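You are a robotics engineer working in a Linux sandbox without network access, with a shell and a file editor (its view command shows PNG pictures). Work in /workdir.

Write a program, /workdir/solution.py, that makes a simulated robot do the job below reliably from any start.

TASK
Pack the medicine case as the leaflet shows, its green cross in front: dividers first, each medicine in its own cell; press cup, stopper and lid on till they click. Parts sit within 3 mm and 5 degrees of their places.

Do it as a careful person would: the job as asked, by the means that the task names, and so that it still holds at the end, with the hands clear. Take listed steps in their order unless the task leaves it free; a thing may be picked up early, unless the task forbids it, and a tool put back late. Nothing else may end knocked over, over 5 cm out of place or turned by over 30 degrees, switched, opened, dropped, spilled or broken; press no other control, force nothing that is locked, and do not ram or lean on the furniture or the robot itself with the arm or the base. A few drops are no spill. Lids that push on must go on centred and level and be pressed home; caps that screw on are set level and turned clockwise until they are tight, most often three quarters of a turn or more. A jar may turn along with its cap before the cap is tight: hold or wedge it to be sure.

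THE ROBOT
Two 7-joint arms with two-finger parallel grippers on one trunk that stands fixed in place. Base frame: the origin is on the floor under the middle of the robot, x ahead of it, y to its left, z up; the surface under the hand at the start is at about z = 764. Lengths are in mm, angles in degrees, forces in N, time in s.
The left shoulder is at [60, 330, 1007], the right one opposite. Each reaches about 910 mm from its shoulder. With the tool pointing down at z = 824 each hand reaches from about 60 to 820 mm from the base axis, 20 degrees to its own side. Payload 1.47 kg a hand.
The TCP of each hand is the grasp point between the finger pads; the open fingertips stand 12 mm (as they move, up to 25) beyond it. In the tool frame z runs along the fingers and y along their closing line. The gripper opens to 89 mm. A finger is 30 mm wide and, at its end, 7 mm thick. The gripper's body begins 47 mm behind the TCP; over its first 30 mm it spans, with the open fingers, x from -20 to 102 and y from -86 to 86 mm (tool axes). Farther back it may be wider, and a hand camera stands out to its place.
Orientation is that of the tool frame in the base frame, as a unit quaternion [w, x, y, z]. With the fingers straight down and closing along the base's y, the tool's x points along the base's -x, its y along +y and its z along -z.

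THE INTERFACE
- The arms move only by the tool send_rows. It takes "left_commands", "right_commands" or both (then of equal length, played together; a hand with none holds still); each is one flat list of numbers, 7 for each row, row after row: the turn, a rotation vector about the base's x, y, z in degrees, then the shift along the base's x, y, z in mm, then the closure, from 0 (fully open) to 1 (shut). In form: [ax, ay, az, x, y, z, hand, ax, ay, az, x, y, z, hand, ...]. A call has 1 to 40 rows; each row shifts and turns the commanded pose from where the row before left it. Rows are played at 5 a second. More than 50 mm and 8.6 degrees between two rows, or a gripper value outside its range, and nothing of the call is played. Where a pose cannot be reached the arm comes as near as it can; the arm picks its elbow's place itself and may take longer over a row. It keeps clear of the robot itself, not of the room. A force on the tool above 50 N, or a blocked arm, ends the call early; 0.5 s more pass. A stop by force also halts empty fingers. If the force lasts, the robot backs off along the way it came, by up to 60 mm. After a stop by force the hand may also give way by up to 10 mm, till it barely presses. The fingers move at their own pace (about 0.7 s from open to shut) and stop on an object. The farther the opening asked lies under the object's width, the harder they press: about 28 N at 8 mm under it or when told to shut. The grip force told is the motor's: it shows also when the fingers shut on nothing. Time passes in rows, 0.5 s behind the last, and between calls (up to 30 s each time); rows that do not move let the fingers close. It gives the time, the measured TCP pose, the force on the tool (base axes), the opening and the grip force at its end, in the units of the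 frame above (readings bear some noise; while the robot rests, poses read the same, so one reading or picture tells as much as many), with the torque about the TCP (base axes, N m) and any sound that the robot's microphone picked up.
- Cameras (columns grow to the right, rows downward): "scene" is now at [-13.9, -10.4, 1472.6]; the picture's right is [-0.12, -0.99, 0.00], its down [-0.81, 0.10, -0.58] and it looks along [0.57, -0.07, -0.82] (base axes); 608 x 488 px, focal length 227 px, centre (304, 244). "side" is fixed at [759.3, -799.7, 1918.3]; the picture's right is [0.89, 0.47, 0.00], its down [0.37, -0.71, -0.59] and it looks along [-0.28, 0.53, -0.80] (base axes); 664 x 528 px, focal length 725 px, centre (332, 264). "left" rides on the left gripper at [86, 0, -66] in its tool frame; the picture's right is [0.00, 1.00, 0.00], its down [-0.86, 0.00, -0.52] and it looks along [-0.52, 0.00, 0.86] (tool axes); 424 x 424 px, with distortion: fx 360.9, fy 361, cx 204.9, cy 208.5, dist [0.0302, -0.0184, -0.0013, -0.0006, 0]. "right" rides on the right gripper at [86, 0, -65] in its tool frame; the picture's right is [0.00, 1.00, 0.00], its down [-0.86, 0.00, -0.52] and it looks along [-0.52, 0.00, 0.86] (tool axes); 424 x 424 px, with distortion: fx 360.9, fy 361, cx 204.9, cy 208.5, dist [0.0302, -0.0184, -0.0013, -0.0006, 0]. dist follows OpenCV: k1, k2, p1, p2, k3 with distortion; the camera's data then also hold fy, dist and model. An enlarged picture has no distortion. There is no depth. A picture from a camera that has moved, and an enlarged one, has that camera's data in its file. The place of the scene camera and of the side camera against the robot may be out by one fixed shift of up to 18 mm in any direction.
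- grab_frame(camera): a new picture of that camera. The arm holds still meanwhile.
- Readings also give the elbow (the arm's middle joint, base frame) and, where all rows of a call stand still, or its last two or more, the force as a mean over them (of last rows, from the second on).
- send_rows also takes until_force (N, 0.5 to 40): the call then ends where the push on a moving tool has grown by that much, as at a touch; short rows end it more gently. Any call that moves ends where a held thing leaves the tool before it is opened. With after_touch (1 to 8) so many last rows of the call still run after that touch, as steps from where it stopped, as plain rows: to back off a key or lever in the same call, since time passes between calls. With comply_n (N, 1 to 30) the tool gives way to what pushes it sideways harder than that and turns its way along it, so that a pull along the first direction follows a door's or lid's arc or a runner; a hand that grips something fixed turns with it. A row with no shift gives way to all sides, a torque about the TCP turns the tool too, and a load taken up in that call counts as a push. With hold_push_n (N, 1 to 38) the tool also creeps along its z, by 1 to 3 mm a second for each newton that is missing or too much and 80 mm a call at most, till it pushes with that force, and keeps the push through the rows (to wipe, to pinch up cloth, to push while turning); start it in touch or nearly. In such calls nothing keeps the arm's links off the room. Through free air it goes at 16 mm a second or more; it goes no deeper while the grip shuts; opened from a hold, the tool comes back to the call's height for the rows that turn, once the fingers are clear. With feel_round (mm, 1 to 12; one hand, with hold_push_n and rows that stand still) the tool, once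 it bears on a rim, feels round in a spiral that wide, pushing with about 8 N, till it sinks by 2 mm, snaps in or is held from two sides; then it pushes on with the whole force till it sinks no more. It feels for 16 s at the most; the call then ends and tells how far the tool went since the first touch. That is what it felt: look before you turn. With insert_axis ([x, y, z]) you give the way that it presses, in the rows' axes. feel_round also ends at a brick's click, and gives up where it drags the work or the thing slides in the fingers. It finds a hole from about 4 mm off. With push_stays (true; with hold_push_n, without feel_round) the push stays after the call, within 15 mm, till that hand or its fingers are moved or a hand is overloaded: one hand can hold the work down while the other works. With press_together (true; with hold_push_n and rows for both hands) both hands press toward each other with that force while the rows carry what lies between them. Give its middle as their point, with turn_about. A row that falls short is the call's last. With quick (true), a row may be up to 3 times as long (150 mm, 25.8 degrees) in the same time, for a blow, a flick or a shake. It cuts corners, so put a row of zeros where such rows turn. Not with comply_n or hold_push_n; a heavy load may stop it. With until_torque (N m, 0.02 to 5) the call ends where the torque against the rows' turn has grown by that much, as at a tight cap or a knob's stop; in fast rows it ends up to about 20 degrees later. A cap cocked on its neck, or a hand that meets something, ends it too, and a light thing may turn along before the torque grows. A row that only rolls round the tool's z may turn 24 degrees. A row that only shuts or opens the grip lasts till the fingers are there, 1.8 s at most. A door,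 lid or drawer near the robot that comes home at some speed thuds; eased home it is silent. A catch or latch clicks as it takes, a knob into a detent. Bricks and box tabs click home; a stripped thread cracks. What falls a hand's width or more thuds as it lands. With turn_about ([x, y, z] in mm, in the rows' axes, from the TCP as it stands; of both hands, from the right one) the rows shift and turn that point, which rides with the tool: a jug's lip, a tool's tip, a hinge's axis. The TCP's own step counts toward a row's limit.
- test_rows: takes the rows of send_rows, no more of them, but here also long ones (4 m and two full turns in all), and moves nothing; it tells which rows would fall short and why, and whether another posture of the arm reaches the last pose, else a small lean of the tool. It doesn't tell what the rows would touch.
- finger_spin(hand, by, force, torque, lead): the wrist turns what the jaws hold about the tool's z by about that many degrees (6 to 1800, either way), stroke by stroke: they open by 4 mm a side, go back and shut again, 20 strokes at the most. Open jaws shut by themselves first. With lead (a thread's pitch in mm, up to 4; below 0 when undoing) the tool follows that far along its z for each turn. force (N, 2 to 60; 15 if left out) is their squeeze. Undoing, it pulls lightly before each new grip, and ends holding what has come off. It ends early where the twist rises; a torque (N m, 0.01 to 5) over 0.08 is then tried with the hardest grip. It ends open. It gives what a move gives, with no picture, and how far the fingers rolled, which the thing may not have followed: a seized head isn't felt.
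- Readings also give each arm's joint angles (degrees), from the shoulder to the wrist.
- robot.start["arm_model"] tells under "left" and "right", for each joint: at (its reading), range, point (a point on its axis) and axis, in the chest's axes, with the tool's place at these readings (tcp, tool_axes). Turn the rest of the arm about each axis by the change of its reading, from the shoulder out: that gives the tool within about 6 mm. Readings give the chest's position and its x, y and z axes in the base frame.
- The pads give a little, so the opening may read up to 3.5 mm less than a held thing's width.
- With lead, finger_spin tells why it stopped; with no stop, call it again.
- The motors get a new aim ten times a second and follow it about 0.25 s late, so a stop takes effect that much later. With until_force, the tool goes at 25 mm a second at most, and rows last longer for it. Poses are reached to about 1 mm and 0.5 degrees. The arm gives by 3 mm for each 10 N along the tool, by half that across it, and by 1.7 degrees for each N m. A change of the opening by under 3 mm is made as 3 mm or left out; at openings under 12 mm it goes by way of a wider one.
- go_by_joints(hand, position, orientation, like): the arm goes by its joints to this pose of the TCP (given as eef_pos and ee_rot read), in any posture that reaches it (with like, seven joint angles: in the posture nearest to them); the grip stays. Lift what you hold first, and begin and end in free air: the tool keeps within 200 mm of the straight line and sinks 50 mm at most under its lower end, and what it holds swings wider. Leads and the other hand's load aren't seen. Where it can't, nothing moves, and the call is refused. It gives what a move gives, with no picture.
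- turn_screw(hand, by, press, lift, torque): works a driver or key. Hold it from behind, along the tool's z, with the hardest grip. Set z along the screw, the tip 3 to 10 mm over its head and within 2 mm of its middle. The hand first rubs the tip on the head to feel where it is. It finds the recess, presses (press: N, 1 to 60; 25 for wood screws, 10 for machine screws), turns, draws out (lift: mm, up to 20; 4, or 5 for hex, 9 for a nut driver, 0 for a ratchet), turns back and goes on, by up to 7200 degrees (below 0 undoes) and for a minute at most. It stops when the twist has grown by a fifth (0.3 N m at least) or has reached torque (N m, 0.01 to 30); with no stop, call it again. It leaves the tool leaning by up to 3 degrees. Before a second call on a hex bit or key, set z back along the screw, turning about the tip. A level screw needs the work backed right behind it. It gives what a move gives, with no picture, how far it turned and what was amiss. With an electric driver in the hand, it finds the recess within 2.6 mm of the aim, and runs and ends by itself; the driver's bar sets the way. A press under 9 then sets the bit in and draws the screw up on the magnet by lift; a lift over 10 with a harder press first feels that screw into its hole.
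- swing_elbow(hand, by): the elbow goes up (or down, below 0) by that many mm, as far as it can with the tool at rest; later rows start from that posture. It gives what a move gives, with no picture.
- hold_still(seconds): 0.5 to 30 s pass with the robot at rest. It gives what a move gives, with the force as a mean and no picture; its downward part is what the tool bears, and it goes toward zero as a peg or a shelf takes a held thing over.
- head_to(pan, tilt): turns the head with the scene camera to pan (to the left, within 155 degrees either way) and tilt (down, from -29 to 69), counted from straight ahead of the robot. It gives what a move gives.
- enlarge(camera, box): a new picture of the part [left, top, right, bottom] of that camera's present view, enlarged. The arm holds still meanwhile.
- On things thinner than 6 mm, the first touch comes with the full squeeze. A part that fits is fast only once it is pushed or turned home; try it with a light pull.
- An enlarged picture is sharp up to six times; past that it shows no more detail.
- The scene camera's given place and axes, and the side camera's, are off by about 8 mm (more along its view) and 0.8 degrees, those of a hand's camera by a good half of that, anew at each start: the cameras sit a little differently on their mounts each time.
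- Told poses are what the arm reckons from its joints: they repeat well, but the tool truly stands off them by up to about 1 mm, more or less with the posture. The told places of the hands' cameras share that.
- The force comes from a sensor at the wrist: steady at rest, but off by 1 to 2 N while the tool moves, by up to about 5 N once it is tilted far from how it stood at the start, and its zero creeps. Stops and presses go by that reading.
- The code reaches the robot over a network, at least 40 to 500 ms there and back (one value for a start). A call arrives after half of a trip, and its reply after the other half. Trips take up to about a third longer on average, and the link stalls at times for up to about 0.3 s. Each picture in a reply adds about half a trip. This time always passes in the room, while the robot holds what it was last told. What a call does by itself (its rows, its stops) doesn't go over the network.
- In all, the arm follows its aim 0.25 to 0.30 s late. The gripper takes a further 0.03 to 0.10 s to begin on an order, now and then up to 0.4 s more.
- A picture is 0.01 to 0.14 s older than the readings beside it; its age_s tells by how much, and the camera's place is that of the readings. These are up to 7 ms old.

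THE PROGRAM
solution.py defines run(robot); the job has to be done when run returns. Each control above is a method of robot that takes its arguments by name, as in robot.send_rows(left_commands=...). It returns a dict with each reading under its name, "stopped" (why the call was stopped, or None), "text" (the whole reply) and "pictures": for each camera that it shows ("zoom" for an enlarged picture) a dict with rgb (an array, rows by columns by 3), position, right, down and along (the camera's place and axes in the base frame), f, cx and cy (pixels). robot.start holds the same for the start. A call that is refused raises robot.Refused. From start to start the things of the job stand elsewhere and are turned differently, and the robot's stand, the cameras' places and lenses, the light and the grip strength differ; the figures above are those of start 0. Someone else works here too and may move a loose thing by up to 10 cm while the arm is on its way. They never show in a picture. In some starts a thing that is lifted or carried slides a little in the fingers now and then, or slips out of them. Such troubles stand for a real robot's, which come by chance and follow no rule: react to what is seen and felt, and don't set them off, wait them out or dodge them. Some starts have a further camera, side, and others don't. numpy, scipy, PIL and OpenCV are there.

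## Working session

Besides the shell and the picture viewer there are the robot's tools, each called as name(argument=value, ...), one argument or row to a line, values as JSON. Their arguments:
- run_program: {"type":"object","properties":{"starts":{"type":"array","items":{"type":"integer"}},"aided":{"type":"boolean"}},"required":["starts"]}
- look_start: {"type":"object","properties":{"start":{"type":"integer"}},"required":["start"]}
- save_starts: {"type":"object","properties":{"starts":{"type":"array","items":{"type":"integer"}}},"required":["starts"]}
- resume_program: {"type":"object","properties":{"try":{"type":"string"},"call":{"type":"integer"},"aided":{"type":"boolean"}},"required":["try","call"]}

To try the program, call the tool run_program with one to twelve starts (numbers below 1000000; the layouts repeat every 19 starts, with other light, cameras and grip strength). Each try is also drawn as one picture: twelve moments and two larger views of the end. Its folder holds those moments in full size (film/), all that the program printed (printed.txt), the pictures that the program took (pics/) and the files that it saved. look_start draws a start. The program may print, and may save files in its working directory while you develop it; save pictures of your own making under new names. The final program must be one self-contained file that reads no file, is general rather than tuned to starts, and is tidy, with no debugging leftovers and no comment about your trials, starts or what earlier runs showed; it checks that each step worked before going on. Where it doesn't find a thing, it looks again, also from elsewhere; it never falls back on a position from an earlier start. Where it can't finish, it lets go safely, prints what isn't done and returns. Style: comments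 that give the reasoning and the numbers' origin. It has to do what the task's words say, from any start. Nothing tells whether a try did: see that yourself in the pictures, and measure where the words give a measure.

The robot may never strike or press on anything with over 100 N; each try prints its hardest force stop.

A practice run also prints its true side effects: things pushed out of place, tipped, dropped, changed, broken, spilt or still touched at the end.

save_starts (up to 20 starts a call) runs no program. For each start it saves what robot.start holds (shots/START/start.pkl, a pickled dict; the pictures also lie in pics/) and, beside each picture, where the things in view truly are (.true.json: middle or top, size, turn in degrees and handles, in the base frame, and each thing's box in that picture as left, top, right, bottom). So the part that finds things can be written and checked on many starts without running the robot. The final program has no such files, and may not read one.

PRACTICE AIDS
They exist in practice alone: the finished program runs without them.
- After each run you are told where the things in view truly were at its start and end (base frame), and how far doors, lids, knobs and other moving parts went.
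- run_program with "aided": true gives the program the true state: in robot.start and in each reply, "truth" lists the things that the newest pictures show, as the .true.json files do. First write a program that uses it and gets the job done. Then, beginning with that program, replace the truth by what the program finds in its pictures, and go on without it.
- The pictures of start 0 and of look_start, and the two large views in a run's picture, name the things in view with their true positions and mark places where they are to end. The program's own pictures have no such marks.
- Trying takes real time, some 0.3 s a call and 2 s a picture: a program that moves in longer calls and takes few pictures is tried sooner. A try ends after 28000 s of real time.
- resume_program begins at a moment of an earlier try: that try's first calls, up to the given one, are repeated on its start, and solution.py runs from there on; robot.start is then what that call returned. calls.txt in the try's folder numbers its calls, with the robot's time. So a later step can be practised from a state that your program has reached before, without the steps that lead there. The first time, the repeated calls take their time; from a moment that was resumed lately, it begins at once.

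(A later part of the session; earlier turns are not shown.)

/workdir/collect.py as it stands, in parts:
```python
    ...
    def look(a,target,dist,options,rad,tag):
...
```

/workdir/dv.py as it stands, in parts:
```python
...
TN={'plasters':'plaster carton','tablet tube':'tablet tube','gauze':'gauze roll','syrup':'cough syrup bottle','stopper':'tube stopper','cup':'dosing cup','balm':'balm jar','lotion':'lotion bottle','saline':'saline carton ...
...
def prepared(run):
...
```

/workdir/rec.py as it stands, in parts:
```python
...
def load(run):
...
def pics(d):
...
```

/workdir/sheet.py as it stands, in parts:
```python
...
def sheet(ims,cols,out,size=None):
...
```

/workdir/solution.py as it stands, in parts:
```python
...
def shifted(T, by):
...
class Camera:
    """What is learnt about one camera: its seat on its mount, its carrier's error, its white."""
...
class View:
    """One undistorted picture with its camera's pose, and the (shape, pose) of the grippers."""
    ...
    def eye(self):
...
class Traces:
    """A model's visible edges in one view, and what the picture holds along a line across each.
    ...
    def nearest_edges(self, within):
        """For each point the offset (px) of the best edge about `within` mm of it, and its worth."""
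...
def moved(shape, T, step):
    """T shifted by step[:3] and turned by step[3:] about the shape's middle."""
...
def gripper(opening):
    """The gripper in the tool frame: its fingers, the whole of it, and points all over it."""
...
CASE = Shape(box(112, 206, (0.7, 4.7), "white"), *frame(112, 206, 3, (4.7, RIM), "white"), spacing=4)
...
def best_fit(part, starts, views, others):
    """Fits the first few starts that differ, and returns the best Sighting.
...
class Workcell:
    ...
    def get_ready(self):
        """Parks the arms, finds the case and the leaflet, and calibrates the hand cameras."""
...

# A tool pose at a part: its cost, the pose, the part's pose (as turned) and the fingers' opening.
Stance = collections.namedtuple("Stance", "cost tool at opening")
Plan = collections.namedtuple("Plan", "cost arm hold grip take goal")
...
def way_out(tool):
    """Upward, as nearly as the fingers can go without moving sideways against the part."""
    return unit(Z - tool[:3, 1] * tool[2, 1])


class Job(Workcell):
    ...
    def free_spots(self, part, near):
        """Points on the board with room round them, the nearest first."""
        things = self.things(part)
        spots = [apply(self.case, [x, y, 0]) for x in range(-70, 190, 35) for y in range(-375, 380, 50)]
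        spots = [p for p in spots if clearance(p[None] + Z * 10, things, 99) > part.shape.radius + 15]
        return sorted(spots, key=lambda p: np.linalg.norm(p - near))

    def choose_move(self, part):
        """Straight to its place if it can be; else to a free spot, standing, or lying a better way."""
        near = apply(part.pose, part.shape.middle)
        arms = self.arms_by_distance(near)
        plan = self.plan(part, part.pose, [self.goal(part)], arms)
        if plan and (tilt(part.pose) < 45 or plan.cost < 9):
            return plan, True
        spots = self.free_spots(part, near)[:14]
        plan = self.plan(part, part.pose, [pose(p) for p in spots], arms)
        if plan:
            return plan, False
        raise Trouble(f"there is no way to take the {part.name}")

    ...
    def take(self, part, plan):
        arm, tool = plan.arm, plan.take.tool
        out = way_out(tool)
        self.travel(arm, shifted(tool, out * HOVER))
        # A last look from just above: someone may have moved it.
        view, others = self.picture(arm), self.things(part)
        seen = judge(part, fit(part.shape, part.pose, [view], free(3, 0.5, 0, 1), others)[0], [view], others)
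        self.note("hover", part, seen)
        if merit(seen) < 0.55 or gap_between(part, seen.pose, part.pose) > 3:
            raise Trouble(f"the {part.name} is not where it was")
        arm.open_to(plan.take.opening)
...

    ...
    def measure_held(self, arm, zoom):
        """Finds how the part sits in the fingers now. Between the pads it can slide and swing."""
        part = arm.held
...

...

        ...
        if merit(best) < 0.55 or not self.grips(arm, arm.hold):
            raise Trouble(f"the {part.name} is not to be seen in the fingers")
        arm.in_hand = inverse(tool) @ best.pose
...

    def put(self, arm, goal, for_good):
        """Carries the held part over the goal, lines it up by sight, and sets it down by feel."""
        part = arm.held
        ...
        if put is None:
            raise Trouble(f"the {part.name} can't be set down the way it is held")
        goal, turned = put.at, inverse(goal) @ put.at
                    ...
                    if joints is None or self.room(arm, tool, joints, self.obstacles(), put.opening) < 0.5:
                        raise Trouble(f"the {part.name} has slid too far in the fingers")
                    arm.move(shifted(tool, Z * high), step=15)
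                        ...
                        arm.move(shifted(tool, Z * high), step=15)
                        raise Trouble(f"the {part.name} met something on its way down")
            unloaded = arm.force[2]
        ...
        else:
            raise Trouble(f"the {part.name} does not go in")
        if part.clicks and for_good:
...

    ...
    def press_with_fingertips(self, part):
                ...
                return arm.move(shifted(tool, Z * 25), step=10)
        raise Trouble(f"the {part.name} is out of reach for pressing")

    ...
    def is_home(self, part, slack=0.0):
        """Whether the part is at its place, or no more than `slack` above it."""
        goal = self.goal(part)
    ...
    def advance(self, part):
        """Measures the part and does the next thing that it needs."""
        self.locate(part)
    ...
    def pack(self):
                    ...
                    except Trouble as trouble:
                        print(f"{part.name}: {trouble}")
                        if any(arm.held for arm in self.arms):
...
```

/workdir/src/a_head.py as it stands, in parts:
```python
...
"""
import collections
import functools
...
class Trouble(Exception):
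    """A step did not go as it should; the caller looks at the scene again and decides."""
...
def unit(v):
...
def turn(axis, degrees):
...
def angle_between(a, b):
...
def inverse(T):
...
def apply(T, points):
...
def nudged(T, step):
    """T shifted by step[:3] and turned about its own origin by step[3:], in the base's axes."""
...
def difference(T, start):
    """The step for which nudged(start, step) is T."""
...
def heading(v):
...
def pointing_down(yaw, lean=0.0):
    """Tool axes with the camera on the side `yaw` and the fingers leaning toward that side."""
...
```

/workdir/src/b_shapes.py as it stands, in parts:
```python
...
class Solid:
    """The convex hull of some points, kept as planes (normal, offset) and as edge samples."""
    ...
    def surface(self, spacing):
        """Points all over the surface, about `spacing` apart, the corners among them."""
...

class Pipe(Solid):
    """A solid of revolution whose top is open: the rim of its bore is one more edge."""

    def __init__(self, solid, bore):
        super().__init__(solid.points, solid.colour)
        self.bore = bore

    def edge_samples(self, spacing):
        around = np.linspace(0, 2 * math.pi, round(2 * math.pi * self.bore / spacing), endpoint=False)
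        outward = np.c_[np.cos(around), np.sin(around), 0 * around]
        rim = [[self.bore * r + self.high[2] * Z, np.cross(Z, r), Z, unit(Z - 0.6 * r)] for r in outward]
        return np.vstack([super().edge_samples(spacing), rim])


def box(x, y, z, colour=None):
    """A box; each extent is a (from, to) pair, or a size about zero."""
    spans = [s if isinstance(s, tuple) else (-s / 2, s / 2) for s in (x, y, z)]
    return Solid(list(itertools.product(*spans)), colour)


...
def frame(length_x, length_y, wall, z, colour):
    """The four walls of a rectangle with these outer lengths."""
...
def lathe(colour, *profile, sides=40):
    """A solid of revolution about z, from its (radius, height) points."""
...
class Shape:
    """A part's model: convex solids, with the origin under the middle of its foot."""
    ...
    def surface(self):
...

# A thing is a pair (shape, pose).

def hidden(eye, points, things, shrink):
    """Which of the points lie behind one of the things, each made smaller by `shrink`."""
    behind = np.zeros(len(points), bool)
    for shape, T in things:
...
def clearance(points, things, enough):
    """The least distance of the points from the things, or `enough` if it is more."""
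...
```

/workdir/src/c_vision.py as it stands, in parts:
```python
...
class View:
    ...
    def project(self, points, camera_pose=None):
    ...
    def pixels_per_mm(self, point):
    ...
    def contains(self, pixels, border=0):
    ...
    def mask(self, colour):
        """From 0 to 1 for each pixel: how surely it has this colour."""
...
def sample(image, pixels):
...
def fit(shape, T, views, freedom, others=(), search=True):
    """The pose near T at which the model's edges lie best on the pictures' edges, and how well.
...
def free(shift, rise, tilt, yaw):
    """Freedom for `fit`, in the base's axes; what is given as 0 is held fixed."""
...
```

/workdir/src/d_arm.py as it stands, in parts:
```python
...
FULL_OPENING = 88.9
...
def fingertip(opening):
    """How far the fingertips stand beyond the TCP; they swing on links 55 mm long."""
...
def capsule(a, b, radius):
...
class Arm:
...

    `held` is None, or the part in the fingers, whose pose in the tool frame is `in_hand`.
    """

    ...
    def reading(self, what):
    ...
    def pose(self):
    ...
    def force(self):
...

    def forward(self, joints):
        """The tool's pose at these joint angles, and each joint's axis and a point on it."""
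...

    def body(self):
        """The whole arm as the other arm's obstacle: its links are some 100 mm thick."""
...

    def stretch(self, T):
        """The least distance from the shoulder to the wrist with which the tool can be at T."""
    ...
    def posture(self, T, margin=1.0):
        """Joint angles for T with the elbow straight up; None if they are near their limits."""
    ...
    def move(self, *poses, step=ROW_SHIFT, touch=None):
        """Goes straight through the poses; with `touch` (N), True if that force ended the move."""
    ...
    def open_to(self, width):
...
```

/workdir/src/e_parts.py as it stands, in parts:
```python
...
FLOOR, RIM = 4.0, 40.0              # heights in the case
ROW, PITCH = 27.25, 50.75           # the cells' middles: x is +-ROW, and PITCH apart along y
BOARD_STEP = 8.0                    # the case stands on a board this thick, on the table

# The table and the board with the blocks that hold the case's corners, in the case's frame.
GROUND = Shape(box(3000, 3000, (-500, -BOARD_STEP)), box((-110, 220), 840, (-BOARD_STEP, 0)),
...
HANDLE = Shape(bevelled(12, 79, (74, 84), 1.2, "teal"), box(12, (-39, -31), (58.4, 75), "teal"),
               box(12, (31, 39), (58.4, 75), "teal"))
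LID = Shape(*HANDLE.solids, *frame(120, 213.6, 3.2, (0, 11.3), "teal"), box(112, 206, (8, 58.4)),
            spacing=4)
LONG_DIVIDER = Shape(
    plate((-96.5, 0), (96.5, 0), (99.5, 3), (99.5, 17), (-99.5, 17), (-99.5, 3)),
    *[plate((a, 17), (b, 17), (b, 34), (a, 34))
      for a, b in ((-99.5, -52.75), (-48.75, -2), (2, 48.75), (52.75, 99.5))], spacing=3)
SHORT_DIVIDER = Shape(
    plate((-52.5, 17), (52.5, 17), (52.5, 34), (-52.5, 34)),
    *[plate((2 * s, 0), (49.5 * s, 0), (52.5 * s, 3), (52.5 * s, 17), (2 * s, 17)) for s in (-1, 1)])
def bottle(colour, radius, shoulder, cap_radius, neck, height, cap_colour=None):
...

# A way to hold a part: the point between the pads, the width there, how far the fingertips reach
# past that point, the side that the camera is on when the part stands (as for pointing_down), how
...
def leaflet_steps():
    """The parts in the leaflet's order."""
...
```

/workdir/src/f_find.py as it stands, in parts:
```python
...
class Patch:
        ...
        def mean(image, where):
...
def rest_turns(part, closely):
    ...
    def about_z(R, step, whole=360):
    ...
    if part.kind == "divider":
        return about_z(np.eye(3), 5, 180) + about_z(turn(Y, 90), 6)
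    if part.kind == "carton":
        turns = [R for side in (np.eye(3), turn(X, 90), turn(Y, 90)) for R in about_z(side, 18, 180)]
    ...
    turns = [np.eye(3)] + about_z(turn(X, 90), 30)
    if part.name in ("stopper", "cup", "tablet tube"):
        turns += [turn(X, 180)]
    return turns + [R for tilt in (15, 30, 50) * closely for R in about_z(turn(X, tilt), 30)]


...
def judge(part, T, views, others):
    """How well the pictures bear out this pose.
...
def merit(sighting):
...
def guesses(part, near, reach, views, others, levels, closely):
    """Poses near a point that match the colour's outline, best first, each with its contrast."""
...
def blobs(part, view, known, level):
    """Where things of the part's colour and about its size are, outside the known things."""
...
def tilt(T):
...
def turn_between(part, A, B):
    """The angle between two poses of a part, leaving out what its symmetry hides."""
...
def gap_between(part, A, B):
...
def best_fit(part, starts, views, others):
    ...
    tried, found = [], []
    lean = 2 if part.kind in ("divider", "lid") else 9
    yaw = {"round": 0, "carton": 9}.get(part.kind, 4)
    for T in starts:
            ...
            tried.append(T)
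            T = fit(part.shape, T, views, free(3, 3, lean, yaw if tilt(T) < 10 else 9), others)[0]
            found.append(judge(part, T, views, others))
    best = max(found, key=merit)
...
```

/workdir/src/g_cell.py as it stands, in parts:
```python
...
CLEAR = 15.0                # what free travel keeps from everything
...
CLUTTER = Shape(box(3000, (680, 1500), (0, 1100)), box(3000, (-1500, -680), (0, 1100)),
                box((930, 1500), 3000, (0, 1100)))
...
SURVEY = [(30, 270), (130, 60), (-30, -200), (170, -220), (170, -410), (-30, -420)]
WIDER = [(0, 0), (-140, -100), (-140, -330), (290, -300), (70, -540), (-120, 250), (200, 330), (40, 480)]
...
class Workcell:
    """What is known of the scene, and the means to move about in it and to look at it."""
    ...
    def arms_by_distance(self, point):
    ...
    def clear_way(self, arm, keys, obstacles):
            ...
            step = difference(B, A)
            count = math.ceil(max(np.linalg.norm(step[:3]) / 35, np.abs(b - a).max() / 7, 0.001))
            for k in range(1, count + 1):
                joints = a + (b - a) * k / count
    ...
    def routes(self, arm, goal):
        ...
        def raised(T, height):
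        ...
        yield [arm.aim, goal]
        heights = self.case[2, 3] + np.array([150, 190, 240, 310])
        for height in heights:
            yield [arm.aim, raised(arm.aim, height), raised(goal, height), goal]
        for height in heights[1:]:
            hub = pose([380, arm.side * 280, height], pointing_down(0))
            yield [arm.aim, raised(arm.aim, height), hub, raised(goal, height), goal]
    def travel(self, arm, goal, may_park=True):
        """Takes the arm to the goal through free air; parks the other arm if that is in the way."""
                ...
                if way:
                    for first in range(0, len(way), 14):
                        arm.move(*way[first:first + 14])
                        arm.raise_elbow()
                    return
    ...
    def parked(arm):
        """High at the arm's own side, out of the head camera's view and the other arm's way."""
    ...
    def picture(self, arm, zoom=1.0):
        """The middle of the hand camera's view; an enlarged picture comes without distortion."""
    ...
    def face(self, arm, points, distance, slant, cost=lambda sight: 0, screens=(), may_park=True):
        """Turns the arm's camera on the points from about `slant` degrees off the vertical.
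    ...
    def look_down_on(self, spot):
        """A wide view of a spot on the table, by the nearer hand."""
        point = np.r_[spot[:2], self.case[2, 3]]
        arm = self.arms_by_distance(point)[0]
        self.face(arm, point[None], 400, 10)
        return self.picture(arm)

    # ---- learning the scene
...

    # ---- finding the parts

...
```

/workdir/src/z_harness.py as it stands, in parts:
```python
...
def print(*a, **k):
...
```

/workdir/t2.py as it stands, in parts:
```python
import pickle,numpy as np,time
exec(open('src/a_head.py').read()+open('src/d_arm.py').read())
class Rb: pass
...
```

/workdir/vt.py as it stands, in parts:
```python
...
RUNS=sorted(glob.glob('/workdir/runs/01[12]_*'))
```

```bash
cd /workdir && ls -l --time-style=full-iso runs/014_start22/pics | awk '{print $7,$9}' | sed -n '2,400p' | grep png | awk 'NR%15==1'; ls runs/014_start21/film; nproc; free -m; python3 - <<'E'
import pickle,numpy as np
d=pickle.load(open('/workdir/runs/014_start21/rec.pkl','rb'))
for i in list(range(211,216)):
    e=d['log'][i]; r=e['reply']; print(i+1,e['call'],r['t'],r['left_eef_pos'],r['left_gripper_width'],r['left_gripper_force'],r['left_wrist_force'],r['stopped']); 
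print(np.round(np.array(e['kw']['left_commands']).reshape(-1,7),1))
d=pickle.load(open('/workdir/runs/014_start22/rec.pkl','rb'))
for i in list(range(1044,1049)):
    e=d['log'][i]; r=e['reply']; print(i+1,e['call'],r['t'],r['right_eef_pos'],r['right_gripper_width'],r['right_gripper_force'],r['right_wrist_force'],r['stopped']); 
print(np.round(np.array(e['kw']['right_commands']).reshape(-1,7),1))
E
```

```text
00:00:00.000000000 000_left.png
00:00:00.000000000 056_zoom.png
00:00:00.000000000 1017_zoom.png
00:00:00.000000000 1094_zoom.png
00:00:00.000000000 169_zoom.png
00:00:00.000000000 253_zoom.png
00:00:00.000000000 339_zoom.png
00:00:00.000000000 416_zoom.png
00:00:00.000000000 501_zoom.png
00:00:00.000000000 573_zoom.png
00:00:00.000000000 648_zoom.png
00:00:00.000000000 854_zoom.png
00:00:00.000000000 968_zoom.png
00_0s.png
01_24s.png
02_52s.png
03_79s.png
04_103s.png
05_129s.png
06_196s.png
07_232s.png
08_289s.png
09_343s.png
10_425s.png
11_498s.png
2
               total        used        free      shared  buff/cache   available
Mem:            3984         382        3633          13         185        3602
Swap:              0           0           0
212 send_rows 491.0 [564.3, 147.1, 812.8] 20.3 0.1 [0.4, 0.0, -0.1] None
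213 send_rows 492.6 [564.4, 147.2, 813.1] 2.8 24.7 [0.4, -0.1, -0.2] None
214 send_rows 494.0 [564.6, 147.6, 828.0] 2.8 20.9 [0.2, -0.1, -0.2] None
215 send_rows 496.1 [564.9, 147.8, 858.1] 2.8 24.5 [0.3, 0.0, 0.3] None
216 send_rows 498.1 [572.2, 111.1, 922.8] 0.0 22.8 [0.6, 0.3, 0.0] stopped in row 5 (left hand): the held thing left the tool; the commanded pose is now the measured one
[[ -0.   -0.   -0.    1.   -0.4  31.2   1. ]
 [  0.    0.    0.   -1.    0.3  31.8   1. ]
 [ -0.   -0.    5.6   3.3 -14.2   1.    1. ]
 [ -0.   -0.    5.6   2.8 -14.4   0.9   1. ]
 [ -0.   -0.    5.6   2.3 -14.5   0.7   1. ]
 [ -0.   -0.    5.6   1.8 -14.7   0.6   1. ]
 [ -0.    0.    5.6   1.2 -14.8   0.5   1. ]
 [ -0.    0.    5.6   0.7 -14.9   0.3   1. ]
 [ -0.    0.    5.6   0.1 -15.    0.2   1. ]
 [ -0.    0.    5.6  -0.4 -15.    0.    1. ]
 [ -0.    0.    5.6  -1.  -15.1  -0.1   1. ]
 [ -0.    0.    5.6  -1.6 -15.1  -0.2   1. ]
 [ -0.    0.    5.6  -2.1 -15.1  -0.4   1. ]
 [ -0.    0.    5.6  -2.7 -15.   -0.5   1. ]]
1045 send_rows 2198.2 [716.0, -294.9, 847.9] 35.9 0.0 [0.5, 0.5, -0.2] None
1046 send_rows 2199.6 [716.1, -296.0, 848.4] 17.7 19.5 [0.5, 0.4, -0.3] None
1047 send_rows 2201.1 [715.8, -295.4, 863.1] 17.7 19.4 [0.3, 0.5, -0.7] None
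1048 send_rows 2202.5 [715.8, -295.6, 893.0] 17.7 19.3 [0.4, 0.6, -1.0] None
1049 send_rows 2204.9 [711.8, -167.2, 962.8] 9.6 0.0 [0.5, 0.6, -0.5] stopped in row 6 (right hand): the held thing left the tool; the commanded pose is now the measured one
[[ -0.   -0.   -0.    1.1   0.   33.9   0.9]
 [  0.    0.    0.   -1.1  -0.   34.4   0.9]
 [ -0.    0.    4.    1.4  33.5   0.3   0.9]
 [ -0.    0.    4.   -0.2  33.7   0.3   0.9]
 [ -0.    0.    4.   -2.   33.9   0.3   0.9]
 [ -0.    0.    4.   -3.9  33.9   0.2   0.9]
 [ -0.    0.    4.   -5.8  33.8   0.2   0.9]
 [ -0.    0.    4.   -7.6  33.7   0.1   0.9]
 [  0.    0.    4.   -9.5  33.4   0.    0.9]
 [  0.    0.    4.  -11.3  33.   -0.    0.9]
 [  0.    0.    4.  -13.1  32.5  -0.1   0.9]
 [  0.   -0.    4.  -14.9  31.9  -0.1   0.9]
 [  0.   -0.    4.  -16.7  31.2  -0.2   0.9]
 [  0.   -0.    4.  -18.5  30.4  -0.2   0.9]]
```

```bash
cd /workdir && python3 - <<'E'
from rec import *
P=pics(load('014_start22'))
for k,e in enumerate(P):
    if e['i'] in range(386,394) or e['i'] in range(473,482) or e['i'] in range(985,994) or e['i'] in range(407,416) or e['i'] in range(1008,1017): print(k,e['i'],e['cam'],e['tag'],end='; ')
sel=[k for k,e in enumerate(P) if e['i'] in range(386,394) or e['i'] in range(473,482) or e['i'] in range(985,994) or e['i'] in (410,1011,497)]
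ims=[]
for k in sel:
    im=P[k]['pic']['rgb'][:,:,::-1]
    ims.append(cv2.resize(im[92:332,92:332],None,fx=1.4,fy=1.4,interpolation=cv2.INTER_CUBIC))
sheet(ims,4,'v/a.png')
E
```

```text
81 387 right off short divider 3; 82 390 right off short divider 3; 83 393 right plan plasters; 84 409 right closed plasters; 85 410 left closed plasters; 86 414 right held plasters; 87 415 left held plasters; 99 475 right off tablet tube; 100 478 right off tablet tube; 101 481 right plan gauze; 171 987 right off lotion; 172 990 right off lotion; 173 993 right plan saline; 174 1010 right closed saline; 175 1011 left closed saline; 176 1015 right held saline; 177 1016 left held saline; 
```

View /workdir/v/a.png

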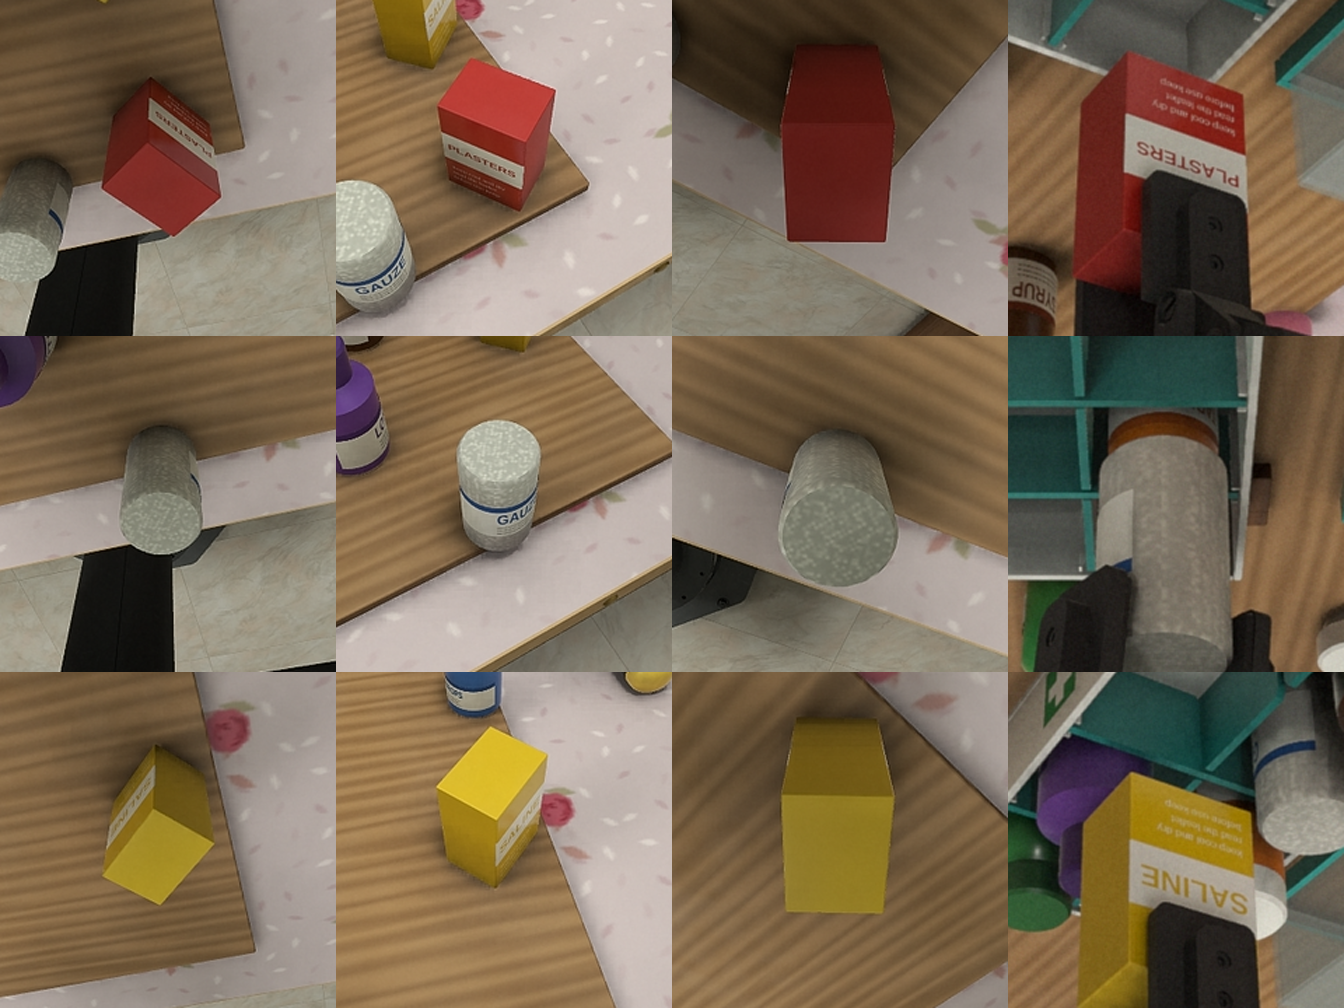

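```bash
cd /workdir && cat > t17.py <<'E'
exec(open('dv.py').read())
parts={p.name:p for p in leaflet_steps()}
rows=[]
for run in RUNS[:6]:
    d,Tt,P,cams=prepared(run)
    for n in ('plasters','saline','gauze'):
        p=parts[n]; t=Tt[TN[n]]
        if t.get('tilt',0)>2: continue
        T=pose(np.array(t['centre'])-[0,0,32 if n!='gauze' else 31],turn(Z,t['yaw']+90))
        c=apply(T,p.shape.middle)
        vs=[e['view'] for e in P if e['cam']=='right' and e['view'].contains(e['view'].project(c),60) and e['view'].pixels_per_mm(c)>1.2]
        if len(vs)<2: continue
        T=fit(p.shape,T,vs[:4],free(2,1,0,2 if n!='gauze' else 0))[0]
        zs=np.arange(64,0,-0.5)
        best=None
        for v in vs:
            e=apply(inverse(T),v.eye)
            if n=='gauze':
                a0=heading(e); a=np.radians(a0+np.arange(-60,60,1.5)); pts=np.stack(np.broadcast_arrays(18*np.cos(a)[None],18*np.sin(a)[None],zs[:,None]),-1); q=np.hypot(*e[:2])/np.linalg.norm(e)
            else:
                s=np.sign(e[1]); pts=np.stack(np.broadcast_arrays(np.arange(-20,20,0.5)[None]*-s,np.array(15.5*s),zs[:,None]),-1); q=abs(e[1])/np.linalg.norm(e)
            px=v.project(apply(T,pts))
            sc=q*v.pixels_per_mm(c)*(1+5*sample(v.mask('blue'),px).mean(1).max()*(n=='gauze'))
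            if best is None or sc>best[0]: best=(sc,sample(v.rgb,px),sample(v.mask('blue' if n=='gauze' else 'white'),px).mean(1),sample(v.mask(p.colour),px).mean(1))
        m=best[2]; on=zs[m>0.5*m.max()]
        print(run[-2:],n,on.min(),on.max(),round(float(m.max()),2), '' if n=='gauze' else (zs[(best[3]<0.5)&(zs>8)&(zs<58)][[0,-1]]))
        rows.append(cv2.resize(best[1][:,:,::-1].astype(np.uint8),None,fx=2,fy=2))
sheet(rows,8,'v/a.png')
E
rm -f v/a.png; python3 t17.py
```

```text
19 plasters 39.5 42.5 0.18 [57.5  8.5]
19 saline 27.5 43.0 0.83 [45. 24.]
19 gauze 40.0 42.0 0.48 
24 saline 39.5 43.0 0.43 [45. 24.]
24 gauze 40.0 42.0 0.83 
25 plasters 25.0 43.0 1.0 [45.  22.5]
25 gauze 39.5 42.0 0.6 
26 plasters 27.0 43.5 0.92 [46.5  8.5]
26 saline 27.5 43.0 0.57 [45.  24.5]
26 gauze 40.5 42.0 0.07 
28 plasters 26.0 43.0 0.88 [45.   8.5]
28 saline 26.0 43.5 1.0 [45. 24.]
28 gauze 40.0 42.0 0.39 
```

View /workdir/v/a.png

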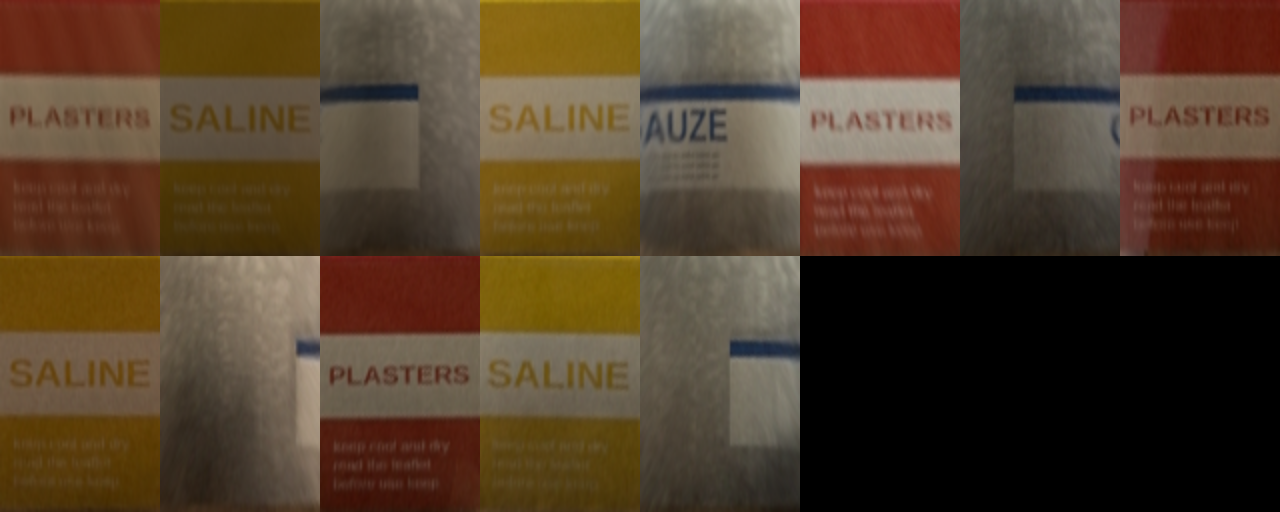

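```bash
cd /workdir && cat > t18.py <<'E'
# replays the old program's set-up on the record, to get the calibration; then case-relative accuracy
src=open('runs/014_start22/solution.py').read().split('# ---- development harness')[0]
exec(src); exec(open('vt.py').read())
d=load('014_start22')
class Stop(BaseException): pass
class Rp:
    Refused=KeyError
    def __init__(s): s.start=d['start']; s.i=0
    def __getattr__(s,n):
        def f(**kw):
            e=d['log'][s.i]; s.i+=1; assert e['call']==n,(s.i,n,e['call']); return e['reply']
        return f
J=Job(Rp()); J.get_ready()
pickle.dump({a.name:(a.camera.seat,a.camera.offset,a.camera.white) for a in J.arms}|{'case':J.case},open('runs/014_start22/cal.pkl','wb')); print(J.case, J.arms[0].camera.offset)
E
python3 t18.py; cat > t19.py <<'E'
exec(open('dv.py').read())
d=load('014_start22'); cal=pickle.load(open('runs/014_start22/cal.pkl','rb')); cams={}
for n in('left','right'): c=cams[n]=Camera(n); c.seat,c.offset,c.white=cal[n]
P=pics(d)
def view(e):
    g=[]
    for n in cams:
        w,x,y,z=e['read'][n+'_ee_rot']; g.append((gripper(round(e['read'][n+'_gripper_width']))[n!=e['cam']],cams[n].offset@pose(e['read'][n+'_eef_pos'],Rotation.from_quat([x,y,z,w]).as_matrix())))
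    return View(e['pic'],cams[e['cam']],g)
def truth(i):
    T={}
    for e in d['log'][:i]:
        for t in e.get('reply',{}).get('truth') or []: T[t['name']]=t
    return T
parts={p.name:p for p in leaflet_steps()}; case=cal['case']; inside=[]
for i,n in [(110,'long divider'),(192,'short divider 1'),(319,'short divider 2'),(429,'plasters'),(472,'tablet tube'),(518,'gauze'),(564,'syrup'),(623,'tablet tube'),(885,'gauze'),(941,'balm'),(984,'lotion'),(1030,'saline')]:
    es=[e for e in P if e['i']<=i][-2:]; vs=[view(e) for e in es]; T=truth(i); p=parts[n]
    if p not in inside: inside.append(p)
    for q in inside:
        q.pose=case@q.goal
        if q.kind!='divider': q.pose[:2,3]=T[TN[q.name]]['centre'][:2]
    t0=time.time(); out=[]
    for start in (cal['case'],shifted(cal['case'],[2,-2,0]),shifted(cal['case'],[-2.5,1,0])):
        K,q=fit(CASE,start,vs,free(3,0.7,0,0.6),[q.thing for q in inside]); out.append(K[:3,3])
    s=best_fit(p,[case@p.goal],vs,[(CASE,K)]+[q.thing for q in inside if q is not p])
    kt=np.array(T['medicine case']['centre'])-[0,0,20]
    rel=apply(s.pose,p.shape.middle)-apply(K@p.goal,p.shape.middle)
    print(i,es[0]['cam'][0],n,'case err',K[:3,3]-kt,'spread %.1f q%.2f yaw %.2f'%(np.ptp(out,axis=0).max(),q,heading(K[:3,0])),'rel',rel,'true',None if 'short' in n else np.array(T[TN[n]]['centre'])-apply(pose(kt)@p.goal,p.shape.middle),'%.1fs'%(time.time()-t0))
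E
python3 t19.py
```

```text
[[  1.     0.     0.   579.43]
 [ -0.     1.    -0.   109.75]
 [ -0.     0.     1.   771.66]
 [  0.     0.     0.     1.  ]] [[ 1.    0.    0.   -0.39]
 [-0.    1.   -0.    0.78]
 [-0.    0.    1.    0.32]
 [ 0.    0.    0.    1.  ]]
110 l long divider case err [-0.85 -0.4  -0.55] spread 0.0 q0.76 yaw -0.20 rel [ 0.38 -0.05  0.03] true [0. 0. 0.] 0.4s
192 l short divider 1 case err [-0.38  0.08 -0.42] spread 0.0 q0.62 yaw 0.01 rel [ 2.06 -0.02 -0.04] true None 0.3s
319 l short divider 2 case err [-0.22  0.46 -0.7 ] spread 0.0 q0.73 yaw 0.01 rel [ 1.49 -0.1  -0.04] true None 0.3s
429 l plasters case err [-0.6  -0.   -0.31] spread 0.0 q0.77 yaw -0.12 rel [ 0.44 -0.3  -0.22] true [-0.25  0.12  0.  ] 0.3s
472 l tablet tube case err [-1.15  0.48 -0.85] spread 0.0 q0.77 yaw -0.02 rel [-0.6  -0.41  0.67] true [-1.25  0.38  0.  ] 0.3s
518 l gauze case err [-1.05  0.35 -0.68] spread 0.0 q0.77 yaw 0.00 rel [-0.84 -0.62  0.86] true [-1.25 -0.38  0.  ] 0.4s
564 l syrup case err [-1.29 -0.71 -0.91] spread 0.0 q0.78 yaw -0.07 rel [-0.77 -1.11  0.36] true [-1.25 -1.12  0.  ] 0.4s
623 l tablet tube case err [-0.24 -0.4  -0.41] spread 0.0 q0.78 yaw 0.04 rel [-3.11 -1.58 -0.37] true [-3.25 -1.62  0.  ] 0.3s
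885 l gauze case err [-1.15  0.08 -0.66] spread 0.0 q0.77 yaw -0.03 rel [0.38 0.78 1.56] true [-1.25 -0.38  0.  ] 0.3s
941 l balm case err [-3.81 -0.51 -0.36] spread 3.1 q0.56 yaw -0.18 rel [ 0.78  2.55 -0.17] true [-2.75  2.12  0.  ] 0.3s
984 l lotion case err [-1.04 -0.43 -0.51] spread 0.0 q0.79 yaw -0.03 rel [-2.92  2.55  0.07] true [-3.75  2.38  0.  ] 0.4s
1030 l saline case err [-0.95 -0.2  -0.45] spread 0.0 q0.77 yaw 0.03 rel [-3.48  2.58  0.06] true [-3.75  2.62  0.  ] 0.3s
```

```bash
cd /workdir && cp -r src src_v1 && python3 - <<'E'
p='src/b_shapes.py'; s=open(p).read()
a=s.index('class Pipe'); b=s.index('def box(')
s=s[:a]+'''class Pipe(Solid):
    """A solid of revolution that is open at its top (`up` = 1) or foot (-1): one more edge."""

    def __init__(self, solid, bore, up):
        super().__init__(solid.points, solid.colour)
        self.bore, self.up = bore, up * Z

    def edge_samples(self, spacing):
        around = np.linspace(0, 2 * math.pi, round(2 * math.pi * self.bore / spacing), endpoint=False)
        mouth = self.up * (self.points @ self.up).max()
        rim = [[mouth + self.bore * r, np.cross(Z, r), self.up, unit(self.up - 0.6 * r)]
               for r in np.c_[np.cos(around), np.sin(around), 0 * around]]
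        return np.vstack([super().edge_samples(spacing), rim])

    def placed(self, T):
        return Solid(apply(T, self.points), self.colour)


'''+s[b:]
s=s.replace('''
    def placed(self, T):
        return Solid(apply(T, self.points), self.colour)
''','')
s=s.replace("\n\n\n\n# A thing is","\n\n\n# A thing is")
open(p,'w').write(s)

p='src/d_arm.py'; s=open(p).read()
a=s.index('    def body(self):'); b=s.index('    def stretch(')
s=s[:a]+'''    def body(self, joints=None):
        """The whole arm as the other arm's obstacle: its links are some 100 mm thick."""
        joints = self.reading("joint angles") if joints is None else joints
        bones = self.bones(joints)
        hand = Solid(apply(self.forward(joints)[0], box((-85, 130), 230, (-150, 50)).points))
        links = [capsule(a, b, 85) for a, b in zip(bones, bones[1:])]
        return Shape(hand, *links), np.eye(4)

'''+s[b:]
s=s.replace('''    `held` is None, or the part in the fingers, whose pose in the tool frame is `in_hand`.
''','''    `held` is None, or the part that the fingers have in the `hold`; `in_hand` is that part's pose
    in the tool frame.
''')
s=s.replace('''    def forward(self, joints):''','''    def grips(self, hold):
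        """The pads give by up to 3.5 mm, and the motor pushes only against something."""
        return (max(hold.width - 4.3, 0.4) < self.opening < hold.width + 2
                and self.reading("gripper_force") > 2)

    def forward(self, joints):''')
open(p,'w').write(s)

p='src/e_parts.py'; s=open(p).read()
a=s.index('# A way to hold a part')
s=s[:a]+'''# A way to hold a part: the point between the pads and the tool's axes, in the part's frame; the
# width there; how far the fingertips reach past that point (below 0: they go on by feel, down to
# what the part lies on); how far under the width to close (9 mm gives the full 28 N, card and thin
# plastic get half); how far the tool may be swung about its closing line; and a cost.
Hold = collections.namedtuple("Hold", "point axes width bite squeeze swing cost")


class Part:
    """A thing to pack. `pose` is where it was last measured, None while that isn't known.

    `kind` tells its symmetry and how it can rest; `marker` is the piece of it that has its colour,
    and `label` how far white counts as its own. `sign` is a colour and some points that have it,
    which they would not if the part were turned over. `goal` is its place in the case's frame, or
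    in that of the part `base`, and `entry` how far above that place it first can touch anything.
    """

    def __init__(self, name, kind, colour, shape, holds, goal, entry=RIM - FLOOR, clicks=False,
                 base=None, marker=None, label=0.75, sign=None):
        self.name, self.kind, self.colour, self.shape, self.holds = name, kind, colour, shape, holds
        self.goal, self.entry, self.clicks, self.base = goal, entry, clicks, base
        self.marker, self.label, self.sign = marker or shape, label, sign
        step = 15 if kind == "round" else 180
        self.symmetries = np.array([pose(R=turn(Z, yaw)) for yaw in range(0, 360, step)])
        self.pose = self.last_seen = None
        self.ruled_out = []
        self.packed = self.clicked = False

    @property
    def thing(self):
        return self.shape, self.pose

    @functools.cached_property
    def grips(self):
        """Each hold with the tool's poses, in the part's frame, at which only the pads touch."""
        grips = []
        for hold in self.holds:
            for swing in range(-hold.swing, hold.swing + 1, 10):
                R = hold.axes @ turn(Y, swing)
                grip = pose(hold.point + R[:, 2] * (hold.bite - fingertip(hold.width)), R)
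                fingers = apply(grip, gripper(round(hold.width + 1))[2])
                if clearance(fingers, [(self.shape, np.eye(4))], 1) > 0:
                    grips.append((hold, grip))
        return grips

    def capped(self, cap):
        """With the cap clicked on, the two are one part, which is taken by the cap."""
        covered = [s for s in self.shape.solids if s.low[2] < cap.goal[2, 3] - 1]
        solids = [Solid(s.points, s.colour) for s in covered]
        self.shape = Shape(*solids, *[Solid(apply(cap.goal, s.points), s.colour) for s in cap.shape.solids])
        self.marker = self.shape
        self.holds = [hold._replace(point=apply(cap.goal, hold.point)) for hold in cap.holds[:1]]
        self.__dict__.pop("grips", None)


def leaflet_steps():
    """The parts in the leaflet's order."""
    def cell(row, column):
        return pose([row * ROW, (1.5 - column) * PITCH, FLOOR])

    def round_part(name, shape, holds, goal, **more):
        holds = [Hold(Z * z, pointing_down(0), width, bite, squeeze, 180, cost)
                 for cost, (z, width, bite, squeeze) in enumerate(holds)]
        return Part(name, "round", shape.solids[0].colour, shape, holds, goal, **more)

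    def carton(name, colour, goal):
        holds = [Hold(Z * z, pointing_down(yaw), width, 9, 4, 180, cost)
                 for cost, z in enumerate((55, 44, 14)) for width, yaw in ((31, 0), (42, 90))]
        # The white band on the wide faces runs from 23.5 to 45 mm: not quite in the middle.
        below_band = np.array([(x, y, 21.2) for x in range(-16, 17, 2) for y in (-15.8, 15.8)])
        return Part(name, "carton", colour, Shape(box(42, 31, (0, 64), colour)), holds, goal,
                    sign=(colour, below_band))

    def divider(name, shape, offsets, end, goal):
        """Held by its faces; if it lies flat, by its edges near one `end`, to be handed over."""
        holds = [Hold(np.array([0, y, 25.5]), pointing_down(90), 3, 8.5, 9, 40, 0) for y in offsets]
        holds += [Hold(np.array([0, y, 17]), np.array([s * Y, s * Z, X]).T, 34, -1.5, 5, 0, 4)
                  for y in (-end, end) for s in (-1, 1)]
        return Part(name, "divider", "teal", shape, holds, goal, label=0)

    tube = round_part("tablet tube", Shape(Pipe(lathe("orange", (16.7, 0), (18, 1.4), (18, 58)), 15.8, 1)),
                      [(49, 36, 9, 4.5), (38, 36, 9, 4.5), (12, 36, 9, 4.5)], cell(1, 2))
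    syrup = round_part("syrup", bottle("brown", 20, [(20, 48)], 11.6, 56.5, 74, "white"),
                       [(66, 23.2, 7, 9), (40, 40, 8, 9), (12, 40, 8, 9)], cell(1, 0))
    stopper = Shape(lathe("white", (13.5, 0), (15.5, 3), (15.5, 8)),
                    lathe("white", (18, 8), (18, 18.5), (16.5, 20)))
    return [
        divider("long divider", LONG_DIVIDER, [0], 76, pose([0, 0, FLOOR])),
        # A short divider is held beside its middle, where it has to come down on the long one.
        *[divider(f"short divider {k + 1}", SHORT_DIVIDER, [-26.5, 26.5], 33,
                  pose([0, (k - 1) * PITCH, FLOOR], turn(Z, 90))) for k in range(3)],
        carton("plasters", "red", cell(1, 3)),
        tube,
        round_part("gauze", Shape(lathe("white", (16, 0), (18, 2), (18, 60), (16, 62))),
                   [(52, 36, 9, 4.5), (40, 36, 9, 4.5), (12, 36, 9, 4.5)], cell(1, 1),
                   sign=("blue", lathe(None, (18.4, 40.9), (18.4, 41.1)).points)),      # label's stripe
        syrup,
        round_part("stopper", stopper, [(14.5, 36, 5, 9), (17.5, 36, 5, 9), (9, 36, 6, 9)],
                   pose(Z * 50), entry=8, clicks=True, base=tube),
        round_part("cup", Shape(Pipe(lathe("pink", (15.1, 0), (14.65, 19.5)), 13.5, -1)),
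                   [(14, 29.6, 5, 4.5), (17.5, 29.5, 5, 4.5), (2.5, 30.1, 5, 4.5)],
                   pose(Z * 57.2), entry=17, clicks=True, base=syrup, label=0),
        round_part("balm", bottle("green", 20, [(20, 36.5), (19.2, 41.2)], 15, 46, 60),
                   [(54, 30, 6, 9), (32, 40, 8, 9), (10, 40, 8, 9)], cell(-1, 3)),
        round_part("lotion", bottle("purple", 20, [(20, 50)], 11.4, 58, 76),
                   [(68, 22.8, 7, 9), (41, 40, 8, 9), (12, 40, 8, 9)], cell(-1, 2)),
        carton("saline", "yellow", cell(-1, 1)),
        round_part("eye drops", bottle("blue", 17.5, [(17.5, 40)], 8.9, 47.5, 66),
                   [(58, 17.8, 7, 9), (34, 35, 8, 9), (12, 35, 8, 9)], cell(-1, 0)),
        Part("lid", "lid", "teal", LID, [Hold(Z * 79, pointing_down(90), 12, 9, 9, 30, 0),
                                         Hold(Z * 78, pointing_down(0), 79, 8, 9, 30, 2)],
             pose(Z * (RIM - 8)), entry=8, clicks=True, marker=HANDLE, label=0)]
'''
open(p,'w').write(s)

p='src/f_find.py'; s=open(p).read()
s=s.replace('''        return about_z(np.eye(3), 5, 180) + about_z(turn(Y, 90), 6)
''','''        leaning = [turn(X, pitch) @ turn(Y, roll) for pitch in (-24, -11, 0, 11, 24)
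                   for roll in (-66, -44, -22, 22, 44, 66, 90)]
        return [R for rest in [np.eye(3), turn(Y, 90)] + leaning * closely for R in about_z(rest, 6, 180)]
''')
s=s.replace('''    if part.name in ("stopper", "cup", "tablet tube"):
        turns += [turn(X, 180)]
    return turns + [R for tilt in (15, 30, 50) * closely for R in about_z(turn(X, tilt), 30)]
''','''    leaning = [R for tilt in (15, 30, 50, 70, 110) for R in about_z(turn(X, tilt), 30)]
    return turns + [turn(X, 180)] + leaning * closely
''')
s=s.replace('''    lean = 2 if part.kind in ("divider", "lid") else 9
    yaw =''','''    yaw =''')
s=s.replace('''            T = fit(part.shape, T, views, free(3, 3, lean, yaw if tilt(T) < 10 else 9), others)[0]
''','''            lean = 2 if part.kind in ("divider", "lid") and tilt(T) < 5 else 9
            T = fit(part.shape, T, views, free(3, 3, lean, yaw if tilt(T) < 10 else 9), others)[0]
''')
s+='''

def right_way_up(part, T, views, others):
    """T, or T turned over. The outline hardly tells: it takes slots, a mouth or a printed sign."""
    def evidence(T):
        traces = [Traces(view, part.shape, T, others, 1) for view in views]
        # Summed, not averaged: a pose that accounts for one more edge is the better one.
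        total = sum((t.nearest_edges(0.4)[1] - 0.35).sum() for t in traces if t.count > 5) / 200
        if part.sign:
            colour, points = part.sign[0], apply(T, part.sign[1])
            shown = np.concatenate([
                sample(v.mask(colour), v.project(points)[None])[0]
                [~hidden(v.eye, points, [(part.shape, T), *others, *v.grippers], 0)] for v in views])
            total = shown.sum() / (len(shown) + 5)
        return total + 0.02 * T[:3, 2] @ part.pose[:3, 2]

    over = moved(part.shape, T, np.r_[0, 0, 0, 180 * T[:3, 0]])
    return max(T, fit(part.shape, over, views, free(1.5, 1.5, 1, 0), others)[0], key=evidence)


def overlaps(part, T, others):
    """Whether most of the part would be where something else is: then that is what was seen."""
    points = apply(T, part.shape.surface)
    return np.mean(np.min([s.distance(apply(inverse(at), points)) for s, at in others], axis=0) < 2.5) > 0.6
'''
open(p,'w').write(s)

p='src/g_cell.py'; s=open(p).read()
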